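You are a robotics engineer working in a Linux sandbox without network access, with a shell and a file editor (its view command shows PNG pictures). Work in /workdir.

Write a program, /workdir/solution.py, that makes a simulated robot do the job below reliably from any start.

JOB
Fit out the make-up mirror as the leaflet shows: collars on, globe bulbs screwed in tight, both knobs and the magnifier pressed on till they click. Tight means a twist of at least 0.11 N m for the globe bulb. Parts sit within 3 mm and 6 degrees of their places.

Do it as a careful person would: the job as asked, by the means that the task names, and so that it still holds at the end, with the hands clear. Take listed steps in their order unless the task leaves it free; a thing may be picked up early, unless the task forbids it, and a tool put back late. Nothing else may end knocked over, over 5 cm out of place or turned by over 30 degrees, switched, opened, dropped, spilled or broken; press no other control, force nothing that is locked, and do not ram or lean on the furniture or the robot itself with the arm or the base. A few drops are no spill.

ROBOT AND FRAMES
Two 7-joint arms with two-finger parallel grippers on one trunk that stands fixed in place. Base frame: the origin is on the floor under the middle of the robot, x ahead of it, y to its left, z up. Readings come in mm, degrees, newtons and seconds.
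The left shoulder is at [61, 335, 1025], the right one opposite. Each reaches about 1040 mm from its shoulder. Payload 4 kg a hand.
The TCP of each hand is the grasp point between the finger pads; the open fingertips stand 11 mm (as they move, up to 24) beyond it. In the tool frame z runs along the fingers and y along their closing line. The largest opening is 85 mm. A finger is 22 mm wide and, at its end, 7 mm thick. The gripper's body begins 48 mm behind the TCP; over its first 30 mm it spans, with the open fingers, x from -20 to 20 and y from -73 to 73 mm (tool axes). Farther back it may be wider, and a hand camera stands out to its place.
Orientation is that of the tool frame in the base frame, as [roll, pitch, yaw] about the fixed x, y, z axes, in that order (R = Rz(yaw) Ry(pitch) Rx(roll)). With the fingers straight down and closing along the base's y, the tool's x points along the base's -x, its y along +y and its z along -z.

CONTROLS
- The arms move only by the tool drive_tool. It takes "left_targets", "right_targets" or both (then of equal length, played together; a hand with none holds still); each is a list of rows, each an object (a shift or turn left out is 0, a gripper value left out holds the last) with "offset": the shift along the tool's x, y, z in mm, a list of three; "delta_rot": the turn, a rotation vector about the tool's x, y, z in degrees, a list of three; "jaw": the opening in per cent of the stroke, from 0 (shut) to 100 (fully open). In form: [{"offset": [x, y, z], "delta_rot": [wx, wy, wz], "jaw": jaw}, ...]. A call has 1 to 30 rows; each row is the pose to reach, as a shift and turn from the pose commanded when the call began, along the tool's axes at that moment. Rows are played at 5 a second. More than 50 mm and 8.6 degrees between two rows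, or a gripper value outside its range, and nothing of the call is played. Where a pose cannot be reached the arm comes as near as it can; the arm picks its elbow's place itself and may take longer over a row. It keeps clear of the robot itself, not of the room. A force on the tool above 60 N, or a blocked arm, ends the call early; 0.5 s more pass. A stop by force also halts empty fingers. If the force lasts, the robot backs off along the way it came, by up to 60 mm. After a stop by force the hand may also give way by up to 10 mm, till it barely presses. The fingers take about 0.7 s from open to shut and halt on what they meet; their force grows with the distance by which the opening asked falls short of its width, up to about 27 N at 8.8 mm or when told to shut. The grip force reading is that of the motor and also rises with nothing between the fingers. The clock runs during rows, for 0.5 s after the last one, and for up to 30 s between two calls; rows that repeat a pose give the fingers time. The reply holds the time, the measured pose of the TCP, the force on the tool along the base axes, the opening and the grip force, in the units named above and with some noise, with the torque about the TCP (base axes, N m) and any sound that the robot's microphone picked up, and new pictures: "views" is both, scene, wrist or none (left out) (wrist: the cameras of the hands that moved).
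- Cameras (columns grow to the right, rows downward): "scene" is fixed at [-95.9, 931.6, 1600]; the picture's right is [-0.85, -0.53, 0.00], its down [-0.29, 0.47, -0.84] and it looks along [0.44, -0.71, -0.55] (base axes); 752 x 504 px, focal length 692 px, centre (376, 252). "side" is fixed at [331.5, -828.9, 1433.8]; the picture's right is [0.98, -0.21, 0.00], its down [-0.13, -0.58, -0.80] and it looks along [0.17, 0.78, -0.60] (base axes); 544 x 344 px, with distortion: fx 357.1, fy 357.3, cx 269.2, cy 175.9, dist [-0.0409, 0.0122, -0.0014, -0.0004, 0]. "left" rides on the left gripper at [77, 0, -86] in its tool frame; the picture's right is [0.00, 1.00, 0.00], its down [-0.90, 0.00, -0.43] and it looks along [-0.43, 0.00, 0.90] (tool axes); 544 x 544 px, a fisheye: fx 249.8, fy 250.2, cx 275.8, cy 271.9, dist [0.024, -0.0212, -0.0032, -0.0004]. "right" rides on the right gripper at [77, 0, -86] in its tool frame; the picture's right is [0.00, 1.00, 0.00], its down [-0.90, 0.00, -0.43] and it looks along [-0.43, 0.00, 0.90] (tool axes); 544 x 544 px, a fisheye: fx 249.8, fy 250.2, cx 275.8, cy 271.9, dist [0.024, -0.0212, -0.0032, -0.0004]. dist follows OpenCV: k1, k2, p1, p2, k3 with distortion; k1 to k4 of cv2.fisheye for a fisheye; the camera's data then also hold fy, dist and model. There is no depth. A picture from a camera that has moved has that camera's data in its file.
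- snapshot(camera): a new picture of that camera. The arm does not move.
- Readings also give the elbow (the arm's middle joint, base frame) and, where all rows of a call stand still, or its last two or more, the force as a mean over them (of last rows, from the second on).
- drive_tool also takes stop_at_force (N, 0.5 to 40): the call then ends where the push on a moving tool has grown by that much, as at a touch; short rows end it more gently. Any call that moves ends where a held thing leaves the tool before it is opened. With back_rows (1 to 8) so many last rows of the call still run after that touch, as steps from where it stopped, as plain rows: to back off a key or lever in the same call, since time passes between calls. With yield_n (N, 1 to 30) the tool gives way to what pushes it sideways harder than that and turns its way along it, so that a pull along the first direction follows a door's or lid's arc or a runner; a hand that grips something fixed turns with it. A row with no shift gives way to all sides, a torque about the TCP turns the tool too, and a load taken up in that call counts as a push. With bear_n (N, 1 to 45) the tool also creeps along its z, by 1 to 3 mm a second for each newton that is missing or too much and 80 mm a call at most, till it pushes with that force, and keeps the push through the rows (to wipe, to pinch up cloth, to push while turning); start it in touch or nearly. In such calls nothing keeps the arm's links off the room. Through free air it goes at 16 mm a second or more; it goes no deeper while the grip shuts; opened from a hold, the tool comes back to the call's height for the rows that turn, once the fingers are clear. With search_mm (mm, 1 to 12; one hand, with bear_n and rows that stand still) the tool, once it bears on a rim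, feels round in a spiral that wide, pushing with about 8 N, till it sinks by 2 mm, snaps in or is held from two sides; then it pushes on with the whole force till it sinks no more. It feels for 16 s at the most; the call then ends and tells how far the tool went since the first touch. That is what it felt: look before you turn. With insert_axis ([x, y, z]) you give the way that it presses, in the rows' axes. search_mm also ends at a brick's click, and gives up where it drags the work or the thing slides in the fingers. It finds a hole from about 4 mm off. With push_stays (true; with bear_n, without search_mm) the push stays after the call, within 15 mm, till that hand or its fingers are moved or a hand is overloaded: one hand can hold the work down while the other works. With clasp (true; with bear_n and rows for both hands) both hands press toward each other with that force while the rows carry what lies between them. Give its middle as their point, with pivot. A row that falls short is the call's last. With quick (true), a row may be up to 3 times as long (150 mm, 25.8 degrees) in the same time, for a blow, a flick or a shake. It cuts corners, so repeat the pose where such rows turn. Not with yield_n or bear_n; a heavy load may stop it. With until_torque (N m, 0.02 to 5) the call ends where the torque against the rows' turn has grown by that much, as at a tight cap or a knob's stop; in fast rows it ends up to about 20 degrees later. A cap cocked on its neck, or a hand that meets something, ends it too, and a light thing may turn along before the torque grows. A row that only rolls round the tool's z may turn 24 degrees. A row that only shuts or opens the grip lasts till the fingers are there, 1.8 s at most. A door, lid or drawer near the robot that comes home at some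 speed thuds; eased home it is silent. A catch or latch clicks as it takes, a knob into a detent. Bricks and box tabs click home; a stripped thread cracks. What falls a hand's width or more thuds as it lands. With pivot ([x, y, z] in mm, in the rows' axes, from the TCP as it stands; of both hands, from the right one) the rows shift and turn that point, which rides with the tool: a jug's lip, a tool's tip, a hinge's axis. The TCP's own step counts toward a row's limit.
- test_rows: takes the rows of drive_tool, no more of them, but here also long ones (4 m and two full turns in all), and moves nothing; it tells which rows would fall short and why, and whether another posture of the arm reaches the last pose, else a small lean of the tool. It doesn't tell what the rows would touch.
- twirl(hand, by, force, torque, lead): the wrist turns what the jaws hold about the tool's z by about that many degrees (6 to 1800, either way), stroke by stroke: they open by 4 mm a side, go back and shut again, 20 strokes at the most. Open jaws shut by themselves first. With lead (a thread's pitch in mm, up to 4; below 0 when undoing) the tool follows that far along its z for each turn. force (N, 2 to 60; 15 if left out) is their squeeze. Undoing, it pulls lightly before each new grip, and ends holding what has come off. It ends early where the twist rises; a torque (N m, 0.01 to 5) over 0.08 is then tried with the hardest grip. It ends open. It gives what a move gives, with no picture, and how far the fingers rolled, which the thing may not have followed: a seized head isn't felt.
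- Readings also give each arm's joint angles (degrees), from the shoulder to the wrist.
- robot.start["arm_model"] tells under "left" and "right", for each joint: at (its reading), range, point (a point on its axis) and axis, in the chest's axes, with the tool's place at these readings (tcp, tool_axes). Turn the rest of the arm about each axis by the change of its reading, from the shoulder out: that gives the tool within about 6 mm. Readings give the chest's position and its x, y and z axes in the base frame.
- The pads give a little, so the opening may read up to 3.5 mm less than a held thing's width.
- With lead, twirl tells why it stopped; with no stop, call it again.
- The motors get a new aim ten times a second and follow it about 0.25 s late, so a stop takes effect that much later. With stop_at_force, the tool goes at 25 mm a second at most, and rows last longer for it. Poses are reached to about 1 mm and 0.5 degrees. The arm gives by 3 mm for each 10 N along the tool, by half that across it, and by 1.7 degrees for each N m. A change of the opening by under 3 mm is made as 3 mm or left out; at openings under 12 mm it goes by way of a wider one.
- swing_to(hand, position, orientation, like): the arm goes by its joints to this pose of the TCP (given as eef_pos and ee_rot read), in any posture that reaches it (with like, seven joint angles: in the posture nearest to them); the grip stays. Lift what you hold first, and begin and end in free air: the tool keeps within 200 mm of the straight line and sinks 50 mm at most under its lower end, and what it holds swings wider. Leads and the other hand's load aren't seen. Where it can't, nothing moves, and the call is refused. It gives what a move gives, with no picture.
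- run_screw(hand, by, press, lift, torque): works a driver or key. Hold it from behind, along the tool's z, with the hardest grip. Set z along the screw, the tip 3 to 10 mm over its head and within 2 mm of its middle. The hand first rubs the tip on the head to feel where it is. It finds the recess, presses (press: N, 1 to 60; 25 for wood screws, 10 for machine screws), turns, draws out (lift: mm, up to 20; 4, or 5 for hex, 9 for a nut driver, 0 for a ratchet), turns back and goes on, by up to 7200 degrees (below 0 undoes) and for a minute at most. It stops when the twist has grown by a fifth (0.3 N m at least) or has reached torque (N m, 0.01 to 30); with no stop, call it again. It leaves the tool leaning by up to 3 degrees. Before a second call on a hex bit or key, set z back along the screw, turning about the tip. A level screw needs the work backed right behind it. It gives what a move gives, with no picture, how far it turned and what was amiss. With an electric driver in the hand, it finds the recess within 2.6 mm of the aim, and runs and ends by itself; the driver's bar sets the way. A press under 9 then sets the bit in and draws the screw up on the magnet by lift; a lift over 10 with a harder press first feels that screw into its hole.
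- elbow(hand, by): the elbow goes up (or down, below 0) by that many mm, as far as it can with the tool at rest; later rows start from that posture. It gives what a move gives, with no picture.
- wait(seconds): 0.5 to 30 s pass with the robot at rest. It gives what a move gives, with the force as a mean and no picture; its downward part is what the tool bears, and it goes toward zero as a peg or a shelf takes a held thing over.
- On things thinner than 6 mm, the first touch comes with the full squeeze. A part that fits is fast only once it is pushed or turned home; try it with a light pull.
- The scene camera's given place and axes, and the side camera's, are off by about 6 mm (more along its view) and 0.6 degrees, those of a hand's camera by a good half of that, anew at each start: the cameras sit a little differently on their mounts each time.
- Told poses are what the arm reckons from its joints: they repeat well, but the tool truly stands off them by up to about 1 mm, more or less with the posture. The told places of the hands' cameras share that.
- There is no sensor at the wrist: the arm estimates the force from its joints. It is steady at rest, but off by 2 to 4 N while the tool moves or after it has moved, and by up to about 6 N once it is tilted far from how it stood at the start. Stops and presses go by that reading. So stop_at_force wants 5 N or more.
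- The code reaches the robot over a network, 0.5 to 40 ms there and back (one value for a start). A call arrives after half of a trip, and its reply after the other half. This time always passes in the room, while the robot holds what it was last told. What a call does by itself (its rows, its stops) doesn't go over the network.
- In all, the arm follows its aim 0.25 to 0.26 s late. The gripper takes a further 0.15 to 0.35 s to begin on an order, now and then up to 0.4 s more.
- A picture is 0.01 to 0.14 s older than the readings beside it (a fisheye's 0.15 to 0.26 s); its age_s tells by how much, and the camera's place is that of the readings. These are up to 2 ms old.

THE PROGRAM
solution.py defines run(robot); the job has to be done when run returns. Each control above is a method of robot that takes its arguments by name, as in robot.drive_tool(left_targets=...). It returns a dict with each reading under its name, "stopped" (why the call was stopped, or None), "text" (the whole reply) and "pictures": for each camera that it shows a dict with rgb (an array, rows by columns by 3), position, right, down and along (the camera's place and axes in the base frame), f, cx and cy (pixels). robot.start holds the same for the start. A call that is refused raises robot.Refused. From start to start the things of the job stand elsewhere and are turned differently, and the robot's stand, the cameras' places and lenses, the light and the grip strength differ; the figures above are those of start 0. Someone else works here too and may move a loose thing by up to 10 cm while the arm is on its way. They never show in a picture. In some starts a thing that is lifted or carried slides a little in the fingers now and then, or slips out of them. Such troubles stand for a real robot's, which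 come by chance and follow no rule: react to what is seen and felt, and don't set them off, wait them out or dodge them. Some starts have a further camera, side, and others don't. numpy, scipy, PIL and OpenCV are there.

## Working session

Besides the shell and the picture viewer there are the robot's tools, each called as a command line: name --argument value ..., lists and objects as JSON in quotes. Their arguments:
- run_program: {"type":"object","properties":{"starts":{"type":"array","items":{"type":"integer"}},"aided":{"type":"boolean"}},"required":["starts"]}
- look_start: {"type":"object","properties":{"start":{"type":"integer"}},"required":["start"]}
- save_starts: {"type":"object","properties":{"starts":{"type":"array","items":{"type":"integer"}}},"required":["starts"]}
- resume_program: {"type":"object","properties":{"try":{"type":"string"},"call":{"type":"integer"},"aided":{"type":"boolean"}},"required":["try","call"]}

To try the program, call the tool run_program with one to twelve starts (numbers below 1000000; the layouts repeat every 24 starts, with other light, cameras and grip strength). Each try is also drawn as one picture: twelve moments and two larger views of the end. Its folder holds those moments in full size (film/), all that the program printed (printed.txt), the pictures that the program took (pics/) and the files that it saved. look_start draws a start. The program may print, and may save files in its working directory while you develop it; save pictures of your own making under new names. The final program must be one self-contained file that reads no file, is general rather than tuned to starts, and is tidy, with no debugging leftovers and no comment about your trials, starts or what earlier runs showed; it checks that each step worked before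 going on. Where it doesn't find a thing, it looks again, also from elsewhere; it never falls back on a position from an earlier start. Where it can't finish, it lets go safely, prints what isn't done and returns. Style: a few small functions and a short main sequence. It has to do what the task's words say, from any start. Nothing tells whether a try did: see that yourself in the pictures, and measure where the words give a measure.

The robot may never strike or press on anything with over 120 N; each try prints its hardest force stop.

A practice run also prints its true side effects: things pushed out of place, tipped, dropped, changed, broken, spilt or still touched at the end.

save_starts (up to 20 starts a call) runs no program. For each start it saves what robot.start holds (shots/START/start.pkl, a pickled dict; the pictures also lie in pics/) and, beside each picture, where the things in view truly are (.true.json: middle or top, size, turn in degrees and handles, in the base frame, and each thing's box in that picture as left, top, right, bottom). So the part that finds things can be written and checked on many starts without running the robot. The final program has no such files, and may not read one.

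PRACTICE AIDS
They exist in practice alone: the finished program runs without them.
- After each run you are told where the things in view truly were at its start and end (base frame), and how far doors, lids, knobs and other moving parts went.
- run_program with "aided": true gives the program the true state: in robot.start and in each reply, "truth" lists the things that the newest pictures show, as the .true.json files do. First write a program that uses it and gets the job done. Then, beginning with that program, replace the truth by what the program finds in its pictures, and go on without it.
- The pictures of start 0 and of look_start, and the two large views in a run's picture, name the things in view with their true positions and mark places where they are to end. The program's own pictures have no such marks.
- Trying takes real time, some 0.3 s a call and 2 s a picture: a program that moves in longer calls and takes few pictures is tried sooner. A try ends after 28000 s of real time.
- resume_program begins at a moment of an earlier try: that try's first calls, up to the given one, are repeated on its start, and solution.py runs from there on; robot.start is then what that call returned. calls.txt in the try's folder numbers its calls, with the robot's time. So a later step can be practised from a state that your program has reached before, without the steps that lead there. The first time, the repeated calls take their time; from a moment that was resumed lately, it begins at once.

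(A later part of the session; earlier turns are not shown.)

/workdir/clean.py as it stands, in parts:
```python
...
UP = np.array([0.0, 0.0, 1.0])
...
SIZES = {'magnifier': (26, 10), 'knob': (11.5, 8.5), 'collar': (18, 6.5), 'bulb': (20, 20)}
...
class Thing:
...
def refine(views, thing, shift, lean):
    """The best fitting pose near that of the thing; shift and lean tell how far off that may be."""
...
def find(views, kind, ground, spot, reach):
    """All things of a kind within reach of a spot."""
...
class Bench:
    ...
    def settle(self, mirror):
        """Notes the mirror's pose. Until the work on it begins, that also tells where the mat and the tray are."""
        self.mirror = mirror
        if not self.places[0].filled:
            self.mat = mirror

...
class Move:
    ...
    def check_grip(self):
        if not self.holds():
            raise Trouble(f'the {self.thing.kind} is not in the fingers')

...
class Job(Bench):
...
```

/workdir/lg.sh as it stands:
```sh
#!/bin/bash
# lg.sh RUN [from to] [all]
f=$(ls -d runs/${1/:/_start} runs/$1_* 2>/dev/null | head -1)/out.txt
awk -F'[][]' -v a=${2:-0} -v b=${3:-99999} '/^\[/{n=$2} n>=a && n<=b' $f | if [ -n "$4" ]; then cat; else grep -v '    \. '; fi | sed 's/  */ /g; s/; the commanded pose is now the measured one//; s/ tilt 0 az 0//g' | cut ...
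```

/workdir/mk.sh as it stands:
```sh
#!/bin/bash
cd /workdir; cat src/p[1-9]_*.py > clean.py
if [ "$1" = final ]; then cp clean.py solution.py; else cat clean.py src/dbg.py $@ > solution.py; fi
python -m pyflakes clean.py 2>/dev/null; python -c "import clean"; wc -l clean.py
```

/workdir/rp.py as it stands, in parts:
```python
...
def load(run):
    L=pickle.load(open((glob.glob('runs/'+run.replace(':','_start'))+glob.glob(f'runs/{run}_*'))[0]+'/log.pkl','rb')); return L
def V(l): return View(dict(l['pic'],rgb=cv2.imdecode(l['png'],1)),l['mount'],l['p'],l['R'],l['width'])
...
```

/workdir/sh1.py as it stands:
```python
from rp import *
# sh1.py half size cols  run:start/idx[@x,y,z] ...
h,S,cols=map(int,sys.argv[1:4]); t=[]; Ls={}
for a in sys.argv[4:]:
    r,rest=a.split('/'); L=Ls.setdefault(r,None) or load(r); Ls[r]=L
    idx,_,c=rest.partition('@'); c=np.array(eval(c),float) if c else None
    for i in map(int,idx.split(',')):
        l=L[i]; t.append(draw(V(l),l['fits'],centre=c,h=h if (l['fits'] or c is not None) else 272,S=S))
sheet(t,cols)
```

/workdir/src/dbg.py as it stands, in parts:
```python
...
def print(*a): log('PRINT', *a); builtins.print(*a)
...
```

run_program --starts '[46,30,24,26,29,38,25,48]' --aided true

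```text
start 46: the program ran to its end; ended at 4081 s after 3605 calls; force stops 0; side effects: none; picture: runs/023_start46/film.png
truly, at the start (base frame, mm): make-up mirror middle [675.0, 70.0, 827.0], turned -90.0 degrees; brass collar middle [565.0, 285.0, 811.0], turned -90.0 degrees; brass collar middle [565.0, 350.0, 811.0], turned -90.0 degrees; brass collar middle [663.0, 296.0, 811.0], turned -81.0 degrees; brass collar middle [615.0, 359.0, 811.0], turned 93.0 degrees; brass collar middle [724.0, 259.0, 811.0], turned 22.0 degrees; brass collar middle [695.0, 350.0, 811.0], turned -90.0 degrees; globe bulb middle [573.0, -169.0, 841.0], turned -90.0 degrees; globe bulb middle [635.0, -169.0, 841.0], turned -90.0 degrees; globe bulb middle [697.0, -169.0, 841.0], turned -90.0 degrees; globe bulb middle [629.0, -279.0, 821.0], turned -32.0 degrees; globe bulb middle [716.0, -302.0, 822.0], turned -138.0 degrees; globe bulb middle [527.0, -326.0, 818.0], turned -178.0 degrees; dimmer knob middle [521.0, 439.0, 814.0], turned -124.0 degrees; dimmer knob middle [705.0, 420.0, 814.0], turned -90.0 degrees; spot magnifier middle [597.0, 425.0, 815.0], turned 110.0 degrees
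truly, at the end (base frame, mm): make-up mirror middle [675.0, 70.0, 827.0], turned -90.0 degrees; brass collar middle [621.0, 188.0, 839.0], turned -53.0 degrees; brass collar middle [620.0, -49.0, 839.0], turned -120.0 degrees; brass collar middle [696.0, 188.0, 839.0], turned -83.0 degrees; brass collar middle [696.0, -49.0, 839.0], turned 64.0 degrees; brass collar middle [770.0, 188.0, 839.0], turned 66.0 degrees; brass collar middle [770.0, -48.0, 839.0], turned -118.0 degrees; globe bulb middle [695.0, 188.0, 874.0], turned -65.0 degrees; globe bulb middle [770.0, 188.0, 874.0], turned -50.0 degrees; globe bulb middle [647.0, -447.0, 817.0], turned -106.0 degrees; globe bulb middle [620.0, -400.0, 817.0], turned 92.0 degrees; globe bulb middle [734.0, -415.0, 816.0], turned -129.0 degrees; globe bulb middle [527.0, -326.0, 818.0], turned -178.0 degrees; dimmer knob middle [530.0, 437.0, 816.0], turned 156.0 degrees; dimmer knob middle [575.0, 8.0, 842.0], turned -151.0 degrees; spot magnifier middle [577.0, 70.0, 843.0], turned 70.0 degrees

start 30: the program ran to its end; ended at 3185 s after 2727 calls; force stops 0; side effects: none; picture: runs/023_start30/film.png
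truly, at the start (base frame, mm): make-up mirror middle [625.0, -30.0, 827.0], turned -90.0 degrees; brass collar middle [515.0, 185.0, 811.0], turned -90.0 degrees; brass collar middle [515.0, 250.0, 811.0], turned -90.0 degrees; brass collar middle [580.0, 185.0, 811.0], turned -90.0 degrees; brass collar middle [580.0, 250.0, 811.0], turned -90.0 degrees; brass collar middle [663.0, 156.0, 811.0], turned 23.0 degrees; brass collar middle [663.0, 247.0, 811.0], turned 67.0 degrees; globe bulb middle [523.0, -269.0, 841.0], turned -90.0 degrees; globe bulb middle [585.0, -269.0, 841.0], turned -90.0 degrees; globe bulb middle [647.0, -269.0, 841.0], turned -90.0 degrees; globe bulb middle [523.0, -331.0, 841.0], turned -90.0 degrees; globe bulb middle [519.0, -406.0, 822.0], turned 135.0 degrees; globe bulb middle [653.0, -472.0, 817.0], turned -74.0 degrees; dimmer knob middle [491.0, 323.0, 814.0], turned -49.0 degrees; dimmer knob middle [642.0, 327.0, 814.0], turned 139.0 degrees; spot magnifier middle [582.0, 320.0, 815.0], turned -90.0 degrees
truly, at the end (base frame, mm): make-up mirror middle [626.0, -30.0, 827.0], turned -90.0 degrees; brass collar middle [570.0, 88.0, 839.0], turned -101.0 degrees; brass collar middle [646.0, -148.0, 839.0], turned -107.0 degrees; brass collar middle [596.0, 146.0, 823.0], turned -180.0 degrees; brass collar middle [721.0, -149.0, 839.0], turned -119.0 degrees; brass collar middle [721.0, 88.0, 839.0], turned 74.0 degrees; brass collar middle [646.0, 87.0, 839.0], turned 57.0 degrees; globe bulb middle [646.0, -148.0, 874.0], turned -83.0 degrees; globe bulb middle [720.0, 88.0, 874.0], turned -71.0 degrees; globe bulb middle [721.0, -148.0, 874.0], turned 29.0 degrees; globe bulb middle [645.0, 88.0, 874.0], turned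 -50.0 degrees; globe bulb middle [570.0, 88.0, 874.0], turned -136.0 degrees; globe bulb middle [570.0, -482.0, 817.0], turned 110.0 degrees; dimmer knob middle [526.0, -92.0, 842.0], turned -139.0 degrees; dimmer knob middle [526.0, 32.0, 842.0], turned 52.0 degrees; spot magnifier middle [528.0, -30.0, 843.0], turned -143.0 degrees

start 24: the program ran to its end; ended at 4890 s after 4540 calls; force stops 0; side effects: none; picture: runs/023_start24/film.png
truly, at the start (base frame, mm): make-up mirror middle [625.0, 20.0, 827.0], turned -90.0 degrees; brass collar middle [515.0, 235.0, 811.0], turned -90.0 degrees; brass collar middle [515.0, 300.0, 811.0], turned -90.0 degrees; brass collar middle [580.0, 235.0, 811.0], turned -90.0 degrees; brass collar middle [580.0, 300.0, 811.0], turned -90.0 degrees; brass collar middle [638.0, 250.0, 811.0], turned -137.0 degrees; brass collar middle [651.0, 314.0, 811.0], turned 26.0 degrees; globe bulb middle [523.0, -219.0, 841.0], turned -90.0 degrees; globe bulb middle [585.0, -219.0, 841.0], turned -90.0 degrees; globe bulb middle [647.0, -219.0, 841.0], turned -90.0 degrees; globe bulb middle [606.0, -435.0, 817.0], turned 28.0 degrees; globe bulb middle [585.0, -281.0, 841.0], turned -90.0 degrees; globe bulb middle [510.0, -442.0, 817.0], turned 137.0 degrees; dimmer knob middle [526.0, 414.0, 814.0], turned -123.0 degrees; dimmer knob middle [655.0, 370.0, 814.0], turned -90.0 degrees; spot magnifier middle [582.0, 370.0, 815.0], turned -90.0 degrees
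truly, at the end (base frame, mm): make-up mirror middle [625.0, 20.0, 827.0], turned -90.0 degrees; brass collar middle [515.0, 235.0, 811.0], turned -90.0 degrees; brass collar middle [515.0, 300.0, 811.0], turned -90.0 degrees; brass collar middle [645.0, 138.0, 839.0], turned -34.0 degrees; brass collar middle [570.0, 138.0, 839.0], turned -110.0 degrees; brass collar middle [719.0, 138.0, 839.0], turned -147.0 degrees; brass collar middle [720.0, -98.0, 839.0], turned -6.0 degrees; globe bulb middle [570.0, 138.0, 874.0], turned -60.0 degrees; globe bulb middle [645.0, 138.0, 874.0], turned -50.0 degrees; globe bulb middle [720.0, 138.0, 874.0], turned -60.0 degrees; globe bulb middle [606.0, -435.0, 817.0], turned 28.0 degrees; globe bulb middle [639.0, -150.0, 833.0], turned 49.0 degrees; globe bulb middle [510.0, -442.0, 817.0], turned 137.0 degrees; dimmer knob middle [532.0, 269.0, 816.0], turned 149.0 degrees; dimmer knob middle [525.0, -42.0, 842.0], turned 180.0 degrees; spot magnifier middle [527.0, 20.0, 843.0], turned -74.0 degrees

start 26: the program ran to its end; ended at 2293 s after 1859 calls; force stops 0; side effects: none; picture: runs/023_start26/film.png
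truly, at the start (base frame, mm): make-up mirror middle [673.0, -74.0, 827.0], turned -90.0 degrees; brass collar middle [562.0, 141.0, 811.0], turned -90.0 degrees; brass collar middle [562.0, 206.0, 811.0], turned -90.0 degrees; brass collar middle [627.0, 141.0, 811.0], turned -90.0 degrees; brass collar middle [627.0, 206.0, 811.0], turned -90.0 degrees; brass collar middle [692.0, 141.0, 811.0], turned -90.0 degrees; brass collar middle [692.0, 206.0, 811.0], turned -90.0 degrees; globe bulb middle [571.0, -313.0, 841.0], turned -90.0 degrees; globe bulb middle [633.0, -313.0, 841.0], turned -90.0 degrees; globe bulb middle [695.0, -313.0, 841.0], turned -90.0 degrees; globe bulb middle [530.0, -423.0, 820.0], turned 166.0 degrees; globe bulb middle [654.0, -452.0, 822.0], turned 23.0 degrees; globe bulb middle [695.0, -375.0, 841.0], turned -90.0 degrees; dimmer knob middle [626.0, 326.0, 812.0], turned -81.0 degrees; dimmer knob middle [708.0, 290.0, 814.0], turned 43.0 degrees; spot magnifier middle [629.0, 276.0, 815.0], turned -90.0 degrees
truly, at the end (base frame, mm): make-up mirror middle [673.0, -74.0, 827.0], turned -90.0 degrees; brass collar middle [617.0, 43.0, 839.0], turned -101.0 degrees; brass collar middle [618.0, -192.0, 839.0], turned -110.0 degrees; brass collar middle [692.0, 44.0, 839.0], turned -98.0 degrees; brass collar middle [694.0, -192.0, 839.0], turned -119.0 degrees; brass collar middle [768.0, 44.0, 839.0], turned -90.0 degrees; brass collar middle [769.0, -191.0, 839.0], turned -120.0 degrees; globe bulb middle [693.0, 44.0, 874.0], turned -60.0 degrees; globe bulb middle [618.0, 44.0, 874.0], turned 12.0 degrees; globe bulb middle [768.0, 44.0, 874.0], turned -19.0 degrees; globe bulb middle [530.0, -423.0, 820.0], turned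 166.0 degrees; globe bulb middle [654.0, -452.0, 822.0], turned 23.0 degrees; globe bulb middle [597.0, -692.0, 817.0], turned 178.0 degrees; dimmer knob middle [573.0, -13.0, 842.0], turned -169.0 degrees; dimmer knob middle [573.0, -137.0, 842.0], turned -31.0 degrees; spot magnifier middle [575.0, -75.0, 843.0], turned -97.0 degrees

start 29: the program ran to its end; ended at 3016 s after 2575 calls; force stops 0; side effects: none; picture: runs/023_start29/film.png
truly, at the start (base frame, mm): make-up mirror middle [675.0, -30.0, 827.0], turned -90.0 degrees; brass collar middle [565.0, 185.0, 811.0], turned -90.0 degrees; brass collar middle [565.0, 250.0, 811.0], turned -90.0 degrees; brass collar middle [622.0, 195.0, 811.0], turned -170.0 degrees; brass collar middle [630.0, 250.0, 811.0], turned -90.0 degrees; brass collar middle [730.0, 225.0, 811.0], turned -176.0 degrees; brass collar middle [633.0, 368.0, 811.0], turned 126.0 degrees; globe bulb middle [573.0, -269.0, 841.0], turned -90.0 degrees; globe bulb middle [635.0, -269.0, 841.0], turned -90.0 degrees; globe bulb middle [708.0, -222.0, 827.0], turned 22.0 degrees; globe bulb middle [721.0, -409.0, 822.0], turned 148.0 degrees; globe bulb middle [579.0, -468.0, 817.0], turned -20.0 degrees; globe bulb middle [697.0, -331.0, 841.0], turned -90.0 degrees; dimmer knob middle [539.0, 298.0, 814.0], turned 134.0 degrees; dimmer knob middle [740.0, 270.0, 814.0], turned -9.0 degrees; spot magnifier middle [720.0, 341.0, 815.0], turned -167.0 degrees
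truly, at the end (base frame, mm): make-up mirror middle [675.0, -30.0, 827.0], turned -90.0 degrees; brass collar middle [696.0, 87.0, 839.0], turned -91.0 degrees; brass collar middle [770.0, -148.0, 839.0], turned -109.0 degrees; brass collar middle [770.0, 87.0, 839.0], turned -150.0 degrees; brass collar middle [620.0, 88.0, 839.0], turned -88.0 degrees; brass collar middle [713.0, 107.0, 847.0], turned 180.0 degrees; brass collar middle [695.0, -148.0, 839.0], turned 83.0 degrees; globe bulb middle [696.0, 88.0, 874.0], turned -71.0 degrees; globe bulb middle [771.0, 88.0, 874.0], turned -70.0 degrees; globe bulb middle [625.0, -508.0, 816.0], turned -130.0 degrees; globe bulb middle [621.0, 88.0, 874.0], turned -150.0 degrees; globe bulb middle [770.0, -148.0, 874.0], turned 18.0 degrees; globe bulb middle [722.0, -512.0, 816.0], turned 99.0 degrees; dimmer knob middle [575.0, -92.0, 842.0], turned 59.0 degrees; dimmer knob middle [576.0, 32.0, 842.0], turned -20.0 degrees; spot magnifier middle [577.0, -30.0, 843.0], turned 149.0 degrees

start 38: the program ran to its end; ended at 3373 s after 2784 calls; force stops 0; side effects: none; picture: runs/023_start38/film.png
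truly, at the start (base frame, mm): make-up mirror middle [725.0, -80.0, 827.0], turned -90.0 degrees; brass collar middle [615.0, 135.0, 811.0], turned -90.0 degrees; brass collar middle [615.0, 200.0, 811.0], turned -90.0 degrees; brass collar middle [682.0, 111.0, 811.0], turned 149.0 degrees; brass collar middle [781.0, 262.0, 811.0], turned -3.0 degrees; brass collar middle [772.0, 109.0, 811.0], turned -47.0 degrees; brass collar middle [745.0, 200.0, 811.0], turned -90.0 degrees; globe bulb middle [623.0, -319.0, 841.0], turned -90.0 degrees; globe bulb middle [685.0, -319.0, 841.0], turned -90.0 degrees; globe bulb middle [737.0, -270.0, 827.0], turned 152.0 degrees; globe bulb middle [680.0, -496.0, 828.0], turned -102.0 degrees; globe bulb middle [685.0, -381.0, 841.0], turned -90.0 degrees; globe bulb middle [606.0, -446.0, 822.0], turned -69.0 degrees; dimmer knob middle [623.0, 326.0, 811.0], turned -139.0 degrees; dimmer knob middle [750.0, 321.0, 812.0], turned -134.0 degrees; spot magnifier middle [714.0, 260.0, 815.0], turned 6.0 degrees
truly, at the end (base frame, mm): make-up mirror middle [725.0, -80.0, 827.0], turned -90.0 degrees; brass collar middle [821.0, -198.0, 839.0], turned -111.0 degrees; brass collar middle [671.0, -198.0, 839.0], turned -118.0 degrees; brass collar middle [745.0, 38.0, 839.0], turned -154.0 degrees; brass collar middle [781.0, 262.0, 811.0], turned -3.0 degrees; brass collar middle [820.0, 37.0, 839.0], turned -6.0 degrees; brass collar middle [745.0, -197.0, 839.0], turned -119.0 degrees; globe bulb middle [559.0, -659.0, 816.0], turned -126.0 degrees; globe bulb middle [670.0, 38.0, 874.0], turned -74.0 degrees; globe bulb middle [745.0, 38.0, 874.0], turned -122.0 degrees; globe bulb middle [673.0, -574.0, 817.0],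 turned -121.0 degrees; globe bulb middle [820.0, 38.0, 874.0], turned -40.0 degrees; globe bulb middle [820.0, -198.0, 874.0], turned -161.0 degrees; dimmer knob middle [636.0, 282.0, 816.0], turned 122.0 degrees; dimmer knob middle [625.0, -142.0, 842.0], turned -173.0 degrees; spot magnifier middle [627.0, -80.0, 843.0], turned -24.0 degrees

start 25: the program ran to its end; ended at 2512 s after 2056 calls; force stops 0; side effects: none; picture: runs/023_start25/film.png
truly, at the start (base frame, mm): make-up mirror middle [725.0, -80.0, 827.0], turned -90.0 degrees; brass collar middle [615.0, 135.0, 811.0], turned -90.0 degrees; brass collar middle [615.0, 200.0, 811.0], turned -90.0 degrees; brass collar middle [680.0, 135.0, 811.0], turned -90.0 degrees; brass collar middle [673.0, 190.0, 811.0], turned 92.0 degrees; brass collar middle [759.0, 112.0, 811.0], turned -35.0 degrees; brass collar middle [745.0, 200.0, 811.0], turned -90.0 degrees; globe bulb middle [667.0, -259.0, 822.0], turned 127.0 degrees; globe bulb middle [685.0, -319.0, 841.0], turned -90.0 degrees; globe bulb middle [747.0, -319.0, 841.0], turned -90.0 degrees; globe bulb middle [707.0, -490.0, 817.0], turned -149.0 degrees; globe bulb middle [685.0, -381.0, 841.0], turned -90.0 degrees; globe bulb middle [653.0, -447.0, 822.0], turned 10.0 degrees; dimmer knob middle [768.0, 324.0, 811.0], turned -8.0 degrees; dimmer knob middle [755.0, 270.0, 814.0], turned -90.0 degrees; spot magnifier middle [682.0, 270.0, 815.0], turned -90.0 degrees
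truly, at the end (base frame, mm): make-up mirror middle [725.0, -81.0, 827.0], turned -90.0 degrees; brass collar middle [669.0, 37.0, 839.0], turned -54.0 degrees; brass collar middle [670.0, -199.0, 839.0], turned -114.0 degrees; brass collar middle [744.0, 38.0, 839.0], turned -80.0 degrees; brass collar middle [746.0, -198.0, 839.0], turned 142.0 degrees; brass collar middle [819.0, 37.0, 839.0], turned -43.0 degrees; brass collar middle [820.0, -198.0, 839.0], turned -118.0 degrees; globe bulb middle [745.0, -199.0, 874.0], turned 142.0 degrees; globe bulb middle [801.0, -159.0, 860.0], turned -77.0 degrees; globe bulb middle [820.0, 38.0, 874.0], turned -60.0 degrees; globe bulb middle [820.0, -198.0, 874.0], turned -78.0 degrees; globe bulb middle [745.0, 37.0, 874.0], turned -62.0 degrees; globe bulb middle [670.0, 37.0, 874.0], turned -66.0 degrees; dimmer knob middle [625.0, -19.0, 842.0], turned -53.0 degrees; dimmer knob middle [625.0, -143.0, 842.0], turned -169.0 degrees; spot magnifier middle [627.0, -81.0, 843.0], turned -121.0 degrees

start 48: the program ran to its end; ended at 3975 s after 3498 calls; force stops 0; side effects: none; picture: runs/023_start48/film.png
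truly, at the start (base frame, mm): make-up mirror middle [625.0, 20.0, 827.0], turned -90.0 degrees; brass collar middle [515.0, 235.0, 811.0], turned -90.0 degrees; brass collar middle [515.0, 300.0, 811.0], turned -90.0 degrees; brass collar middle [580.0, 235.0, 811.0], turned -90.0 degrees; brass collar middle [580.0, 300.0, 811.0], turned -90.0 degrees; brass collar middle [638.0, 250.0, 811.0], turned -137.0 degrees; brass collar middle [651.0, 314.0, 811.0], turned 26.0 degrees; globe bulb middle [523.0, -219.0, 841.0], turned -90.0 degrees; globe bulb middle [585.0, -219.0, 841.0], turned -90.0 degrees; globe bulb middle [647.0, -219.0, 841.0], turned -90.0 degrees; globe bulb middle [606.0, -435.0, 817.0], turned 28.0 degrees; globe bulb middle [585.0, -281.0, 841.0], turned -90.0 degrees; globe bulb middle [510.0, -442.0, 817.0], turned 137.0 degrees; dimmer knob middle [526.0, 414.0, 814.0], turned -123.0 degrees; dimmer knob middle [655.0, 370.0, 814.0], turned -90.0 degrees; spot magnifier middle [582.0, 370.0, 815.0], turned -90.0 degrees
truly, at the end (base frame, mm): make-up mirror middle [625.0, 19.0, 827.0], turned -90.0 degrees; brass collar middle [719.0, -99.0, 839.0], turned -110.0 degrees; brass collar middle [516.0, 300.0, 811.0], turned -90.0 degrees; brass collar middle [645.0, 137.0, 839.0], turned -100.0 degrees; brass collar middle [644.0, -98.0, 839.0], turned -130.0 degrees; brass collar middle [720.0, 137.0, 839.0], turned 102.0 degrees; brass collar middle [569.0, -99.0, 839.0], turned -14.0 degrees; globe bulb middle [645.0, 137.0, 874.0], turned -60.0 degrees; globe bulb middle [644.0, -99.0, 874.0], turned 127.0 degrees; globe bulb middle [720.0, 137.0, 874.0], turned -61.0 degrees; globe bulb middle [615.0, -429.0, 817.0], turned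 27.0 degrees; globe bulb middle [568.0, -454.0, 816.0], turned -80.0 degrees; globe bulb middle [508.0, -439.0, 816.0], turned 153.0 degrees; dimmer knob middle [524.0, -43.0, 842.0], turned 146.0 degrees; dimmer knob middle [619.0, 284.0, 816.0], turned -30.0 degrees; spot magnifier middle [527.0, 19.0, 843.0], turned -159.0 degrees
```

```bash
cd /workdir; ./mk.sh; for d in runs/023_*; do s=${d##*start}; echo == $s; W=190 ./lg.sh 023:$s | grep -E 'TROUBLE|INJECT|ODD|GAVE|> complete|> press|Traceback|real |REFUSED' | grep -v 'TROUBLE limit' | awk '{k=$0; sub(/^\[[0-9]+\] /,"",k)} !(k~/^ODD/ && k in seen){print} {seen[k]=1}' | sed 's/TROUBLE the //; s/> complete /\n/; s/INJECT drop at row.*/DROP/; s/ is not in the fingers/ lost/' | tr '\n' ' ' | sed 's/\[[0-9]*\]  \([a-z]*\)(/\n  \1(/g' | cut -c1-420; echo; done
```

```text
1011 clean.py
== 24

  magnifier(-98, 0) [65] DROP [68] magnifier lost [97] ODD [('spot magnifier', [532.0, 210.0, 824.0], 23)] 
  knob(-100, -62) 
  knob(-100, 62) [202] DROP [205] knob lost [233] ODD [('dimmer knob', [536.0, 267.0, 816.0], 90)] [482] TROUBLE no loose knob was found [761] TROUBLE no loose knob was found [761] GAVE UP knob(-100, 62) 
  collar(95, 118) 
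  collar(20, 118) [815] DROP [818] collar lost 
  collar(-55, 118) [904] fingers met something on their way down [932] ODD [('dimmer knob', [536.0, 268.0, 816.0], 90)] [958] fingers met something on their way down [986] ODD [('dimmer knob', [535.0, 268.0, 816.0], 90)] 
  collar(95, -118) [1280] DROP [1284] collar lost 
  collar(20, -118) [1607] fingers met something on their way down [1893] fingers met something on their way down [2181] fingers met something on their way down [2181] GAVE UP collar(20, -118) 
  collar(-55, -118) [2200] fingers met something on their way down [2228] ODD [('dimmer knob', [534.0, 268.0, 816.0], 90)] [2485] fingers met something on their way down [2512] ODD [('dimmer knob', [533.0, 268.0, 816.0], 90)] [2774] fingers met something on their way down [2774] GAVE UP collar(-55, -118) 
  bulb(95, 118) [2787] ODD [('dimmer knob', [532.0, 269.0, 816.0], 90)] 
  bulb(20, 118) 
  bulb(-55, 118) 
  bulb(95, -118) [2901] DROP [2904] bulb lost [3191] TROUBLE no loose bulb was found [3452] TROUBLE no loose bulb was found [3452] GAVE UP bulb(95, -118) 
  bulb(20, -118) [3454] TROUBLE no loose bulb was found [3722] TROUBLE no loose bulb was found [3990] TROUBLE no loose bulb was found [3990] GAVE UP bulb(20, -118) 
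  bulb(-55, -118) [3992] TROUBLE no loose bulb was found [4257] TROUBLE no loose bulb was found [4536] TROUBLE no loose bulb was found [4536] GAVE UP bulb(-55, -118) [4540] real 3502 cpu 897 

== 25

  magnifier(-98, 0) 
  knob(-100, -62) 
  knob(-100, 62) 
  collar(95, 118) [183] collar lost 
  collar(20, 118) 
  collar(-55, 118) [303] DROP [306] collar lost 
  collar(95, -118) 
  collar(20, -118) [430] DROP [433] collar lost 
  collar(-55, -118) [535] DROP [539] collar lost 
  bulb(95, 118) 
  bulb(20, 118) [706] DROP [709] bulb lost 
  bulb(-55, 118) [824] DROP [827] bulb lost 
  bulb(95, -118) 
  bulb(20, -118) [1216] DROP [1219] bulb lost 
  bulb(-55, -118) [1520] TROUBLE no loose bulb was found [1782] TROUBLE no loose bulb was found [2052] TROUBLE no loose bulb was found [2052] GAVE UP bulb(-55, -118) [2056] real 1936 cpu 405 

== 26

  magnifier(-98, 0) [50] ODD [('dimmer knob', [626.0, 326.0, 812.0], 21)] [64] magnifier is no longer where it was 
  knob(-100, -62) [156] DROP [160] knob lost 
  knob(-100, 62) 
  collar(95, 118) 
  collar(20, 118) [339] DROP [342] collar lost 
  collar(-55, 118) 
  collar(95, -118) 
  collar(20, -118) 
  collar(-55, -118) [534] DROP [535] left hand met something 
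  bulb(95, 118) 
  bulb(20, 118) [673] DROP [676] bulb lost 
  bulb(-55, 118) [769] TROUBLE INJECT did not go in 
  bulb(95, -118) [864] bulb is no longer where it was [1144] TROUBLE no loose bulb was found [1165] right hand did not reach its pose [1187] right hand did not reach its pose [1187] GAVE UP bulb(95, -118) 
  bulb(20, -118) [1426] TROUBLE no loose bulb was found [1448] right hand did not reach its pose [1470] right hand did not reach its pose [1493] right hand did not reach its pose [1520] right hand did not reach its pose [1520] GAVE UP bulb(20, -118) 
  bulb(-55, -118) [1761] TROUBLE no loose bulb was found [1783] right hand did not reach its pose [1805] right hand did not reach its pose [1828] right hand did not reach its pose [1855] right hand did not reach its pose [1855] GAVE UP bulb(-55, -118) [1859] real 1684 cpu 339 

== 29

  magnifier(-98, 0) [75] DROP [79] magnifier lost 
  knob(-100, -62) 
  knob(-100, 62) [222] DROP [225] knob lost 
  collar(95, 118) [315] DROP [318] collar lost [346] ODD [('brass collar', [727.0, 135.0, 823.0], 53)] 
  collar(20, 118) [397] ODD [('brass collar', [727.0, 135.0, 823.0], 52)] 
  collar(-55, 118) [439] DROP [442] collar lost 
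  collar(95, -118) 
  collar(20, -118) [567] DROP [571] collar lost 
  collar(-55, -118) [672] DROP [675] collar lost [705] ODD [('brass collar', [708.0, 102.0, 849.0], 38)] [943] TROUBLE no loose collar was found [1211] TROUBLE no loose collar was found [1211] GAVE UP collar(-55, -118) 
  bulb(95, 118) 
  bulb(20, 118) [1255] ODD [('brass collar', [709.0, 102.0, 849.0], 38)] 
  bulb(-55, 118) [1289] ODD [('brass collar', [713.0, 107.0, 847.0], 31)] [1298] DROP [1301] bulb lost 
  bulb(95, -118) 
  bulb(20, -118) [1459] TROUBLE INJECT did not go in [1741] TROUBLE no loose bulb was found [2012] TROUBLE no loose bulb was found [2012] GAVE UP bulb(20, -118) 
  bulb(-55, -118) [2014] TROUBLE no loose bulb was found [2286] TROUBLE no loose bulb was found [2572] TROUBLE no loose bulb was found [2572] GAVE UP bulb(-55, -118) [2575] real 2262 cpu 490 

== 30

  magnifier(-98, 0) [62] magnifier is no longer where it was [121] DROP [124] magnifier lost [182] magnifier lost 
  knob(-100, -62) 
  knob(-100, 62) [327] DROP [330] knob lost 
  collar(95, 118) 
  collar(20, 118) [472] DROP [475] collar lost [504] ODD [('brass collar', [596.0, 146.0, 823.0], 90)] 
  collar(-55, 118) 
  collar(95, -118) 
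  collar(20, -118) [861] DROP [864] collar lost 
  collar(-55, -118) [1169] TROUBLE no loose collar was found [1434] TROUBLE no loose collar was found [1701] TROUBLE no loose collar was found [1701] GAVE UP collar(-55, -118) 
  bulb(95, 118) [1721] DROP [1724] bulb lost 
  bulb(20, 118) [1818] TROUBLE INJECT did not go in 
  bulb(-55, 118) [1936] TROUBLE INJECT did not go in 
  bulb(95, -118) [2082] DROP [2085] bulb lost 
  bulb(20, -118) 
  bulb(-55, -118) [2460] TROUBLE no loose bulb was found [2723] TROUBLE no loose bulb was found [2723] GAVE UP bulb(-55, -118) [2727] real 2467 cpu 565 

== 38

  magnifier(-98, 0) 
  knob(-100, -62) [99] DROP [102] knob lost [134] ODD [('dimmer knob', [636.0, 282.0, 816.0], 90)] 
  knob(-100, 62) [404] TROUBLE no loose knob was found [667] TROUBLE no loose knob was found [936] TROUBLE no loose knob was found [936] GAVE UP knob(-100, 62) 
  collar(95, 118) 
  collar(20, 118) [991] DROP [994] collar lost [1024] ODD [('brass collar', [693.0, 114.0, 811.0], 180), ('dimmer knob', [636.0, 282.0, 816.0], 90)] 
  collar(-55, 118) 
  collar(95, -118) [1075] ODD [('brass collar', [745.0, 38.0, 839.0], 180), ('dimmer knob', [636.0, 282.0, 816.0], 90)] 
  collar(20, -118) 
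  collar(-55, -118) 
  bulb(95, 118) [1183] DROP [1187] bulb lost [1291] bulb did not go in 
  bulb(20, 118) [1505] DROP [1509] bulb lost 
  bulb(-55, 118) [1620] ODD [('brass collar', [744.0, 38.0, 839.0], 180), ('dimmer knob', [636.0, 282.0, 816.0], 90)] 
  bulb(95, -118) 
  bulb(20, -118) [1966] TROUBLE INJECT did not go in [2237] TROUBLE no loose bulb was found [2237] GAVE UP bulb(20, -118) 
  bulb(-55, -118) [2239] TROUBLE no loose bulb was found [2507] TROUBLE no loose bulb was found [2780] TROUBLE no loose bulb was found [2780] GAVE UP bulb(-55, -118) [2784] real 2537 cpu 570 

== 46

  magnifier(-98, 0) 
  knob(-100, -62) 
  knob(-100, 62) [132] DROP [135] knob lost [165] ODD [('dimmer knob', [530.0, 437.0, 816.0], 90)] [399] TROUBLE no loose knob was found [670] TROUBLE no loose knob was found [670] GAVE UP knob(-100, 62) 
  collar(95, 118) [691] DROP [695] collar lost 
  collar(20, 118) [783] DROP [787] collar lost 
  collar(-55, 118) [884] collar is no longer where it was 
  collar(95, -118) [974] DROP [977] collar lost 
  collar(20, -118) [1134] DROP [1138] collar lost 
  collar(-55, -118) [1238] DROP [1242] collar lost 
  bulb(95, 118) [1347] TROUBLE INJECT did not go in 
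  bulb(20, 118) [1445] DROP [1449] bulb lost 
  bulb(-55, 118) [1553] TROUBLE INJECT did not go in [1878] TROUBLE no loose bulb was found [1878] GAVE UP bulb(-55, 118) 
  bulb(95, -118) [1880] TROUBLE no loose bulb was found [2160] TROUBLE no loose bulb was found [2444] TROUBLE no loose bulb was found [2444] GAVE UP bulb(95, -118) 
  bulb(20, -118) [2446] TROUBLE no loose bulb was found [2730] DROP [2733] bulb lost [3022] bulb lost [3022] GAVE UP bulb(20, -118) 
  bulb(-55, -118) [3042] bulb lost [3336] TROUBLE no loose bulb was found [3601] TROUBLE no loose bulb was found [3601] GAVE UP bulb(-55, -118) [3605] real 3062 cpu 770 

== 48

  magnifier(-98, 0) [66] magnifier lost 
  knob(-100, -62) [153] DROP [156] knob lost [185] ODD [('dimmer knob', [619.0, 284.0, 816.0], 90)] 
  knob(-100, 62) [461] TROUBLE no loose knob was found [725] TROUBLE no loose knob was found [994] TROUBLE no loose knob was found [994] GAVE UP knob(-100, 62) 
  collar(95, 118) [1016] DROP [1019] collar lost 
  collar(20, 118) 
  collar(-55, 118) 
  collar(95, -118) 
  collar(20, -118) 
  collar(-55, -118) [1218] DROP [1222] collar lost 
  bulb(95, 118) 
  bulb(20, 118) [1352] DROP [1355] bulb lost 
  bulb(-55, 118) [1469] DROP [1472] bulb lost [1764] fingers met something on their way down [2079] bulb is no longer where it was [2079] GAVE UP bulb(-55, 118) 
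  bulb(95, -118) [2116] TROUBLE no loose bulb was found [2401] TROUBLE no loose bulb was found [2661] TROUBLE no loose bulb was found [2661] GAVE UP bulb(95, -118) 
  bulb(20, -118) [2663] TROUBLE no loose bulb was found 
  bulb(-55, -118) [2964] TROUBLE no loose bulb was found [3223] TROUBLE no loose bulb was found [3494] TROUBLE no loose bulb was found [3494] GAVE UP bulb(-55, -118) [3498] real 2955 cpu 719 
```

```bash
cd /workdir; W=150 ./lg.sh 023:24 2770 3060 | grep -v -E 'register|ODD' | head -70
```

```text
[2772] refine pick pic [547] <collar [514.7 300.1 811.1] s 0.58> moved [0.1 0. 0. ] 0.0 truth-seen [ 0.3 -0.1 -0.1] tilt 0
[2774] TROUBLE the fingers met something on their way down
[2774] TROUBLE limit
[2774] TROUBLE limit
[2774] TROUBLE limit
[2774] TROUBLE limit
[2774] TROUBLE limit
[2774] TROUBLE limit
[2774] TROUBLE limit
[2774] GAVE UP collar(-55, -118)
[2774] > free_hands
[2776] > complete bulb(95, 118)
[2776] > put_on bulb(95, 118)
[2776] > scan [ 645.6 -218.2 853.7]
[2787] < scan pic 548 
 <bulb [ 583.6 -218.4 854.4] s 0.70> 
 <bulb [ 645.6 -218.4 854.2] s 0.67> 
 <bulb [ 583.6 -280.4 854.1] s 0.65> 
 <bulb [ 521.7 -218.4 854.7] s 0.61>
[2787] > pick (<bulb [ 645.6 -218.4 854.2] s 0.67>, right, <grip tilt 35 w 40 c 0.6>, R(lean 35 to 10 yaw 10), R(lean 35 to 40 yaw 40))
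[2792] refine pick pic [550] <bulb [ 645.1 -218.5 854.2] s 0.66> moved [-0.4 -0.1 0. ] 0.0 truth-seen [ 1.9 -0.5 -1.2] tilt 0
[2806] > inspect right bulb(95, 118)
[2812] > complete bulb(20, 118)
[2812] > put_on bulb(20, 118)
[2812] > scan [ 583.6 -218.4 854.4]
[2822] < scan pic 553 
 <bulb [ 583.4 -218.4 854.2] s 0.68> 
 <bulb [ 583.6 -280.4 854. ] s 0.67> 
 <bulb [ 521.7 -218.4 854. ] s 0.67>
[2822] > pick (<bulb [ 583.4 -218.4 854.2] s 0.68>, right, <grip tilt 25 w 40 c 0.3>, R(lean 25 to 0 yaw 0), R(lean 25 to 40 yaw 40))
[2827] refine pick pic [555] <bulb [ 583. -218.5 854.2] s 0.66> moved [-0.5 -0.1 0. ] 0.0 truth-seen [ 2. -0.5 -1.2] tilt 0
[2841] > inspect right bulb(20, 118)
[2847] > complete bulb(-55, 118)
[2847] > put_on bulb(-55, 118)
[2847] > scan [ 521.7 -218.4 854. ]
[2856] < scan pic 558 
 <bulb [ 582.9 -280.3 854.5] s 0.64> 
 <bulb [ 521. -218.6 854.5] s 0.64>
[2856] > pick (<bulb [ 521. -218.6 854.5] s 0.64>, right, <grip tilt 15 w 40 c 0.1>, R(lean 15 to 10 yaw 10), R(lean 15 to 40 yaw 40))
[2861] refine pick pic [560] <bulb [ 521.2 -218.6 854.5] s 0.63> moved [ 0.2 -0. 0. ] 0.0 truth-seen [ 1.8 -0.4 -1.5] tilt 0
[2875] > inspect right bulb(-55, 118)
[2881] > complete bulb(95, -118)
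[2881] > put_on bulb(95, -118)
[2881] > scan [ 582.9 -280.3 854.5]
[2892] < scan pic 563 
 <bulb [ 583.4 -280.4 853.4] s 0.65>
[2892] > pick (<bulb [ 583.4 -280.4 853.4] s 0.65>, right, <grip tilt 15 w 40 c 0.1>, R(lean 15 to 10 yaw 10), R(lean 15 to 20 yaw 20))
[2897] refine pick pic [565] <bulb [ 583.2 -280.5 853.4] s 0.67> moved [-0.2 -0.1 0. ] 0.0 truth-seen [ 1.8 -0.5 -0.4] tilt 0
[2901] INJECT drop at row 2 of 6
[2904] TROUBLE the bulb is not in the fingers
[2904] > recover bulb(95, -118)
[2904] > free_hands
[2924] > scan [ 673.4 -113.9 825. ]
[2933] < scan pic 570 
 <bulb [ 645.3 -153.5 824.2] tilt 128 az -90 s 0.30> 
 <knob [ 801.5 -105.6 822.5] tilt 33 az 178 s 0.47>
[2933] > scan [731.1 -87.7 886. ]
[2943] < scan pic 572 
 <bulb [ 638.2 -166.8 827.4] tilt 152 az -85 s 0.32>
[2943] > put_on bulb(95, -118)
[2943] > scan [ 610.4 -443.8 820.1]
[2952] < scan pic 574 
 <bulb [ 497.9 -445.8 820.6] tilt 77 az -155 s 0.55>
[2952] > scan [ 568.5 -267.1 820. ]
[2961] < scan pic 576 
 <bulb [ 638.2 -166.8 827.4] tilt 152 az -85 s 0.32>
[2961] > scan [ 697.9 -253.9 820. ]
[2970] < scan pic 578 
 <bulb [ 634.1 -158.8 825.1] tilt 130 az -88 s 0.31>
[2970] > scan [ 582.7 -406.4 820. ]
```

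```bash
cd /workdir; cat > d1.py <<'E'
from rp import *
class R: start={**{f'{s}_{k}':v for s in('left','right') for k,v in dict(eef_pos=[0,0,0],ee_rot=[0,0,0],width=85,**{'joint angles':[0]*7}).items()},'text':'','stopped':None}
L=load(sys.argv[1]); i=int(sys.argv[2]); j=Job(R); j.settle(np.array(eval(sys.argv[3]),float)); spot=np.array(eval(sys.argv[4]),float)
vs=[V(L[i]),V(L[i+1])]
print(refine(vs,Thing('bulb',spot,UP),(2,2,4),12))
for k in SIZES: print(k,find(vs,k,j.ground,spot,125))
E
python d1.py 023:24 574 625,20,0 610.4,-443.8,820.1; grep register runs/023_start24/out.txt | awk -F'[][]' '$2>2700 && $2<3000' | cut -c1-150; python sh1.py 272 544 2 023:24/574,575
```

```text
Thing(kind='bulb', centre=array([ 611.9, -434. ,  816.4]), axis=array([-0. , -0.1,  1. ]), score=np.float64(0.1636044943871554))
magnifier []
knob []
collar []
bulb []
[2799]   register [551] [623.4  19.8   0.2] moved [-1.2 -0.2  0.1] n 1 
[2812]   register [552] [623.5  20.5   0.1] moved [ 0.1  0.7 -0. ] n 7 
[2834]   register [556] [623.2  19.9   0. ] moved [-0.3 -0.5 -0.1] n 3 
[2847]   register [557] [623.5  20.2   0.1] moved [0.3 0.2 0.1] n 6 
[2868]   register [561] [623.2  20.1   0.1] moved [-0.3 -0.1 -0. ] n 3 
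[2881]   register [562] [623.5  20.8   0. ] moved [ 0.3  0.7 -0.1] n 5 
[2904]   register [566] [623.2  20.9   0. ] moved [-0.3  0.1 -0. ] n 2 
[2924]   register [567, 568, 569] [624.7  20.1   5.8] moved [ 1.5 -0.8  5.8] n 19 [-7.8 -3.3  1.  -0.5  2.8 -5.2]
```

View /workdir/v/a.png

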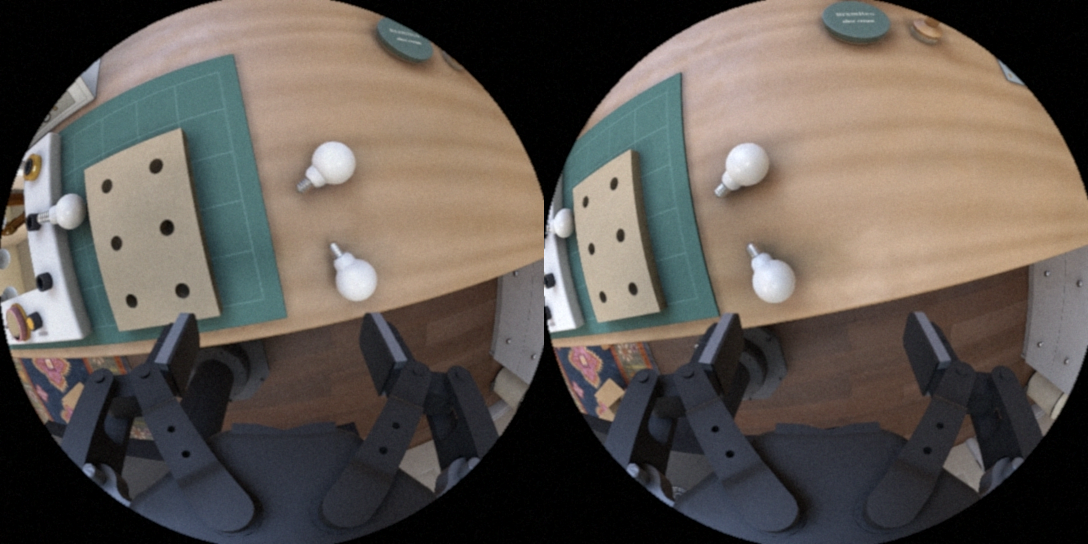

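```bash
cd /workdir; for s in 26 29 30 38 46; do echo == $s; W=210 ./lg.sh 023:$s | grep -E '> set_down' | sed 's/(<bulb.*R(lean [-0-9]* to [-0-9]* yaw [-0-9]*)) (/(/' | cut -c1-160; done; W=200 ./lg.sh 023:26 1160 1167 all | grep -v '^ <'; for a in "24 233" "38 134" "46 165" "48 185" "30 504" "29 346" "29 705"; do set -- $a; grep -E "^\[$2\] < scan" runs/023_start$1/out.txt; done; grep -E "scan|bulb \[" runs/023_start25/out.txt | tail -150 | grep -B1 -E "bulb \[" | head
```

```text
== 26
[770] > set_down ([ 638.7 -544.4 843.5], R(lean 51 to -116 yaw -54)) <bulb [ 634.1 -553.6 
== 29
[1435] > set_down ([ 632.3 -508.4 833.2], R(lean 21 to -30 yaw -1)) <bu
[1460] > set_down ([ 730.2 -504.1 853.4], R(lean 26 to -46 yaw -12)) <b
== 30
[1819] > set_down ([ 593.8 -509.1 846.9], R(lean 27 to -165 yaw -17)) <bulb [ 587.9 -510.6 
[1937] > set_down ([ 728.1 -307.7 848.1], R(lean 62 to -54 yaw -3)) <bulb 
[2268] > set_down ([ 588.9 -503.9 839.9], R(lean 20 to -98 yaw -5)) <bu
== 38
[1292] > set_down ([ 687.2 -606.1 847.5], R(lean 21 to -115 yaw -22)) <bulb [ 685.2 -610.4 
[1481] > set_down ([ 730.6 -559.9 833.3], R(lean 20 to -5 yaw 43)) <bulb
[1661] > set_down ([ 732.6 -556.8 837.5], R(lean 15 to -55 yaw -139)
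[1941] > set_down ([ 678. -566.1 830.4], R(lean 43 to 39 yaw 46)) <bulb
[1967] > set_down ([ 681.7 -554.3 846.4], R(lean 31 to -61 yaw -18)) <bu
== 46
[1348] > set_down ([ 631.6 -408.6 848.3], R(lean 7 to -94 yaw -7)) <bulb [ 631.5 -410.2 83
[1554] > set_down ([ 727. -408.7 847.4], R(lean 22 to -25 yaw -6)) <bulb
[1851] > set_down ([ 731.8 -457.6 842.8], R(lean 8 to -101 yaw -136)
[3319] > set_down ([ 621.2 -401.6 828.9], R(lean 39 to -93 yaw 93)) <bu
[1160] . drive r 1 t 1505.7 [645.3, -67.2, 976.3] w 85.2 F [-2. 1. -0.8] Mz -0.04 q [ 17 39 -15 66 12 61 -80]
[1161] register [200, 201, 202] [675.1 -74.5 4.9] moved [ 0. -0.3 0.2] n 20 [-4.8 -3.9 1.5 -0.8 2.2 -4.9]
[1161] > scan [ 427.9 -373.9 825. ]
[1162] . drive r 1 t 1508.6 [645.3, -67.2, 976.3] w 85.2 F [-1.9 0.9 -0.8] Mz -0.03 q [ 17 39 -15 66 12 61 -80]
[1163] . drive r 12 t 1511.6 [400.3, -233.7, 975.4] w 85.2 F [-1.7 -0.4 0.4] Mz -0.13 q [ 25 -4 -14 145 82 27 -133] !! right hand out of reach, approached as far as the arm can: row 8 (row 8: joint 4 
[1164] . drive r 5 t 1512.5 [399.7, -233.9, 975.2] w 85.2 F [-2.4 -0.6 0.4] Mz -0.14 q [ 25 -4 -14 145 82 27 -133] !! right hand out of reach, approached as far as the arm can: row 1 (row 1: joint 4 a
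[1165] . drive r 5 t 1513.4 [398.6, -234.6, 975.2] w 85.2 F [-1.9 -0.3 -0.2] Mz -0.1 q [ 14 -4 -24 145 82 26 -132] !! right hand out of reach, approached as far as the arm can: row 1 (row 1: joint 4 a
[1165] TROUBLE the right hand did not reach its pose
[1165] > recover bulb(95, -118)
[1165] > free_hands
[1166] . drive r 1 t 1514.2 [398.5, -234.5, 975.2] w 85.2 F [-1.9 -0.5 -0.2] Mz -0.08 q [ 14 -4 -24 145 82 26 -132]
[1167] . drive r 3 t 1515.4 [398.3, -234.2, 1020.6] w 85.2 F [-2. 0.2 -0.3] Mz -0.13 q [ 24 -12 -14 139 58 29 -105]
[233] < scan pic 39 
[134] < scan pic 21
[165] < scan pic 26
[185] < scan pic 31
[504] < scan pic 86 
[346] < scan pic 59 
[705] < scan pic 119
      <bulb [ 673.1 -455.2  820. ] tilt 79 az -105 s 0.59>
--
[1496] < scan pic 268 
      <bulb [ 673.2 -455.   818.5] tilt 77 az -105 s 0.54>
[1496] > pick (<bulb [ 673.2 -455.   818.5] tilt 77 az -105 s 0.54>, right, <grip tilt 55 w 40 c 2.8>, R(lean 23 to 65 yaw -103), R(lean 55 to 10 yaw 10))
[1501]   refine pick  pic [270] <bulb [ 673.  -453.2  818.5] tilt 77 az -105 s 0.62> moved [-0.2  1.8  0. ] 0.0 truth-seen [-1.  -1.1  6.1] tilt 80
```

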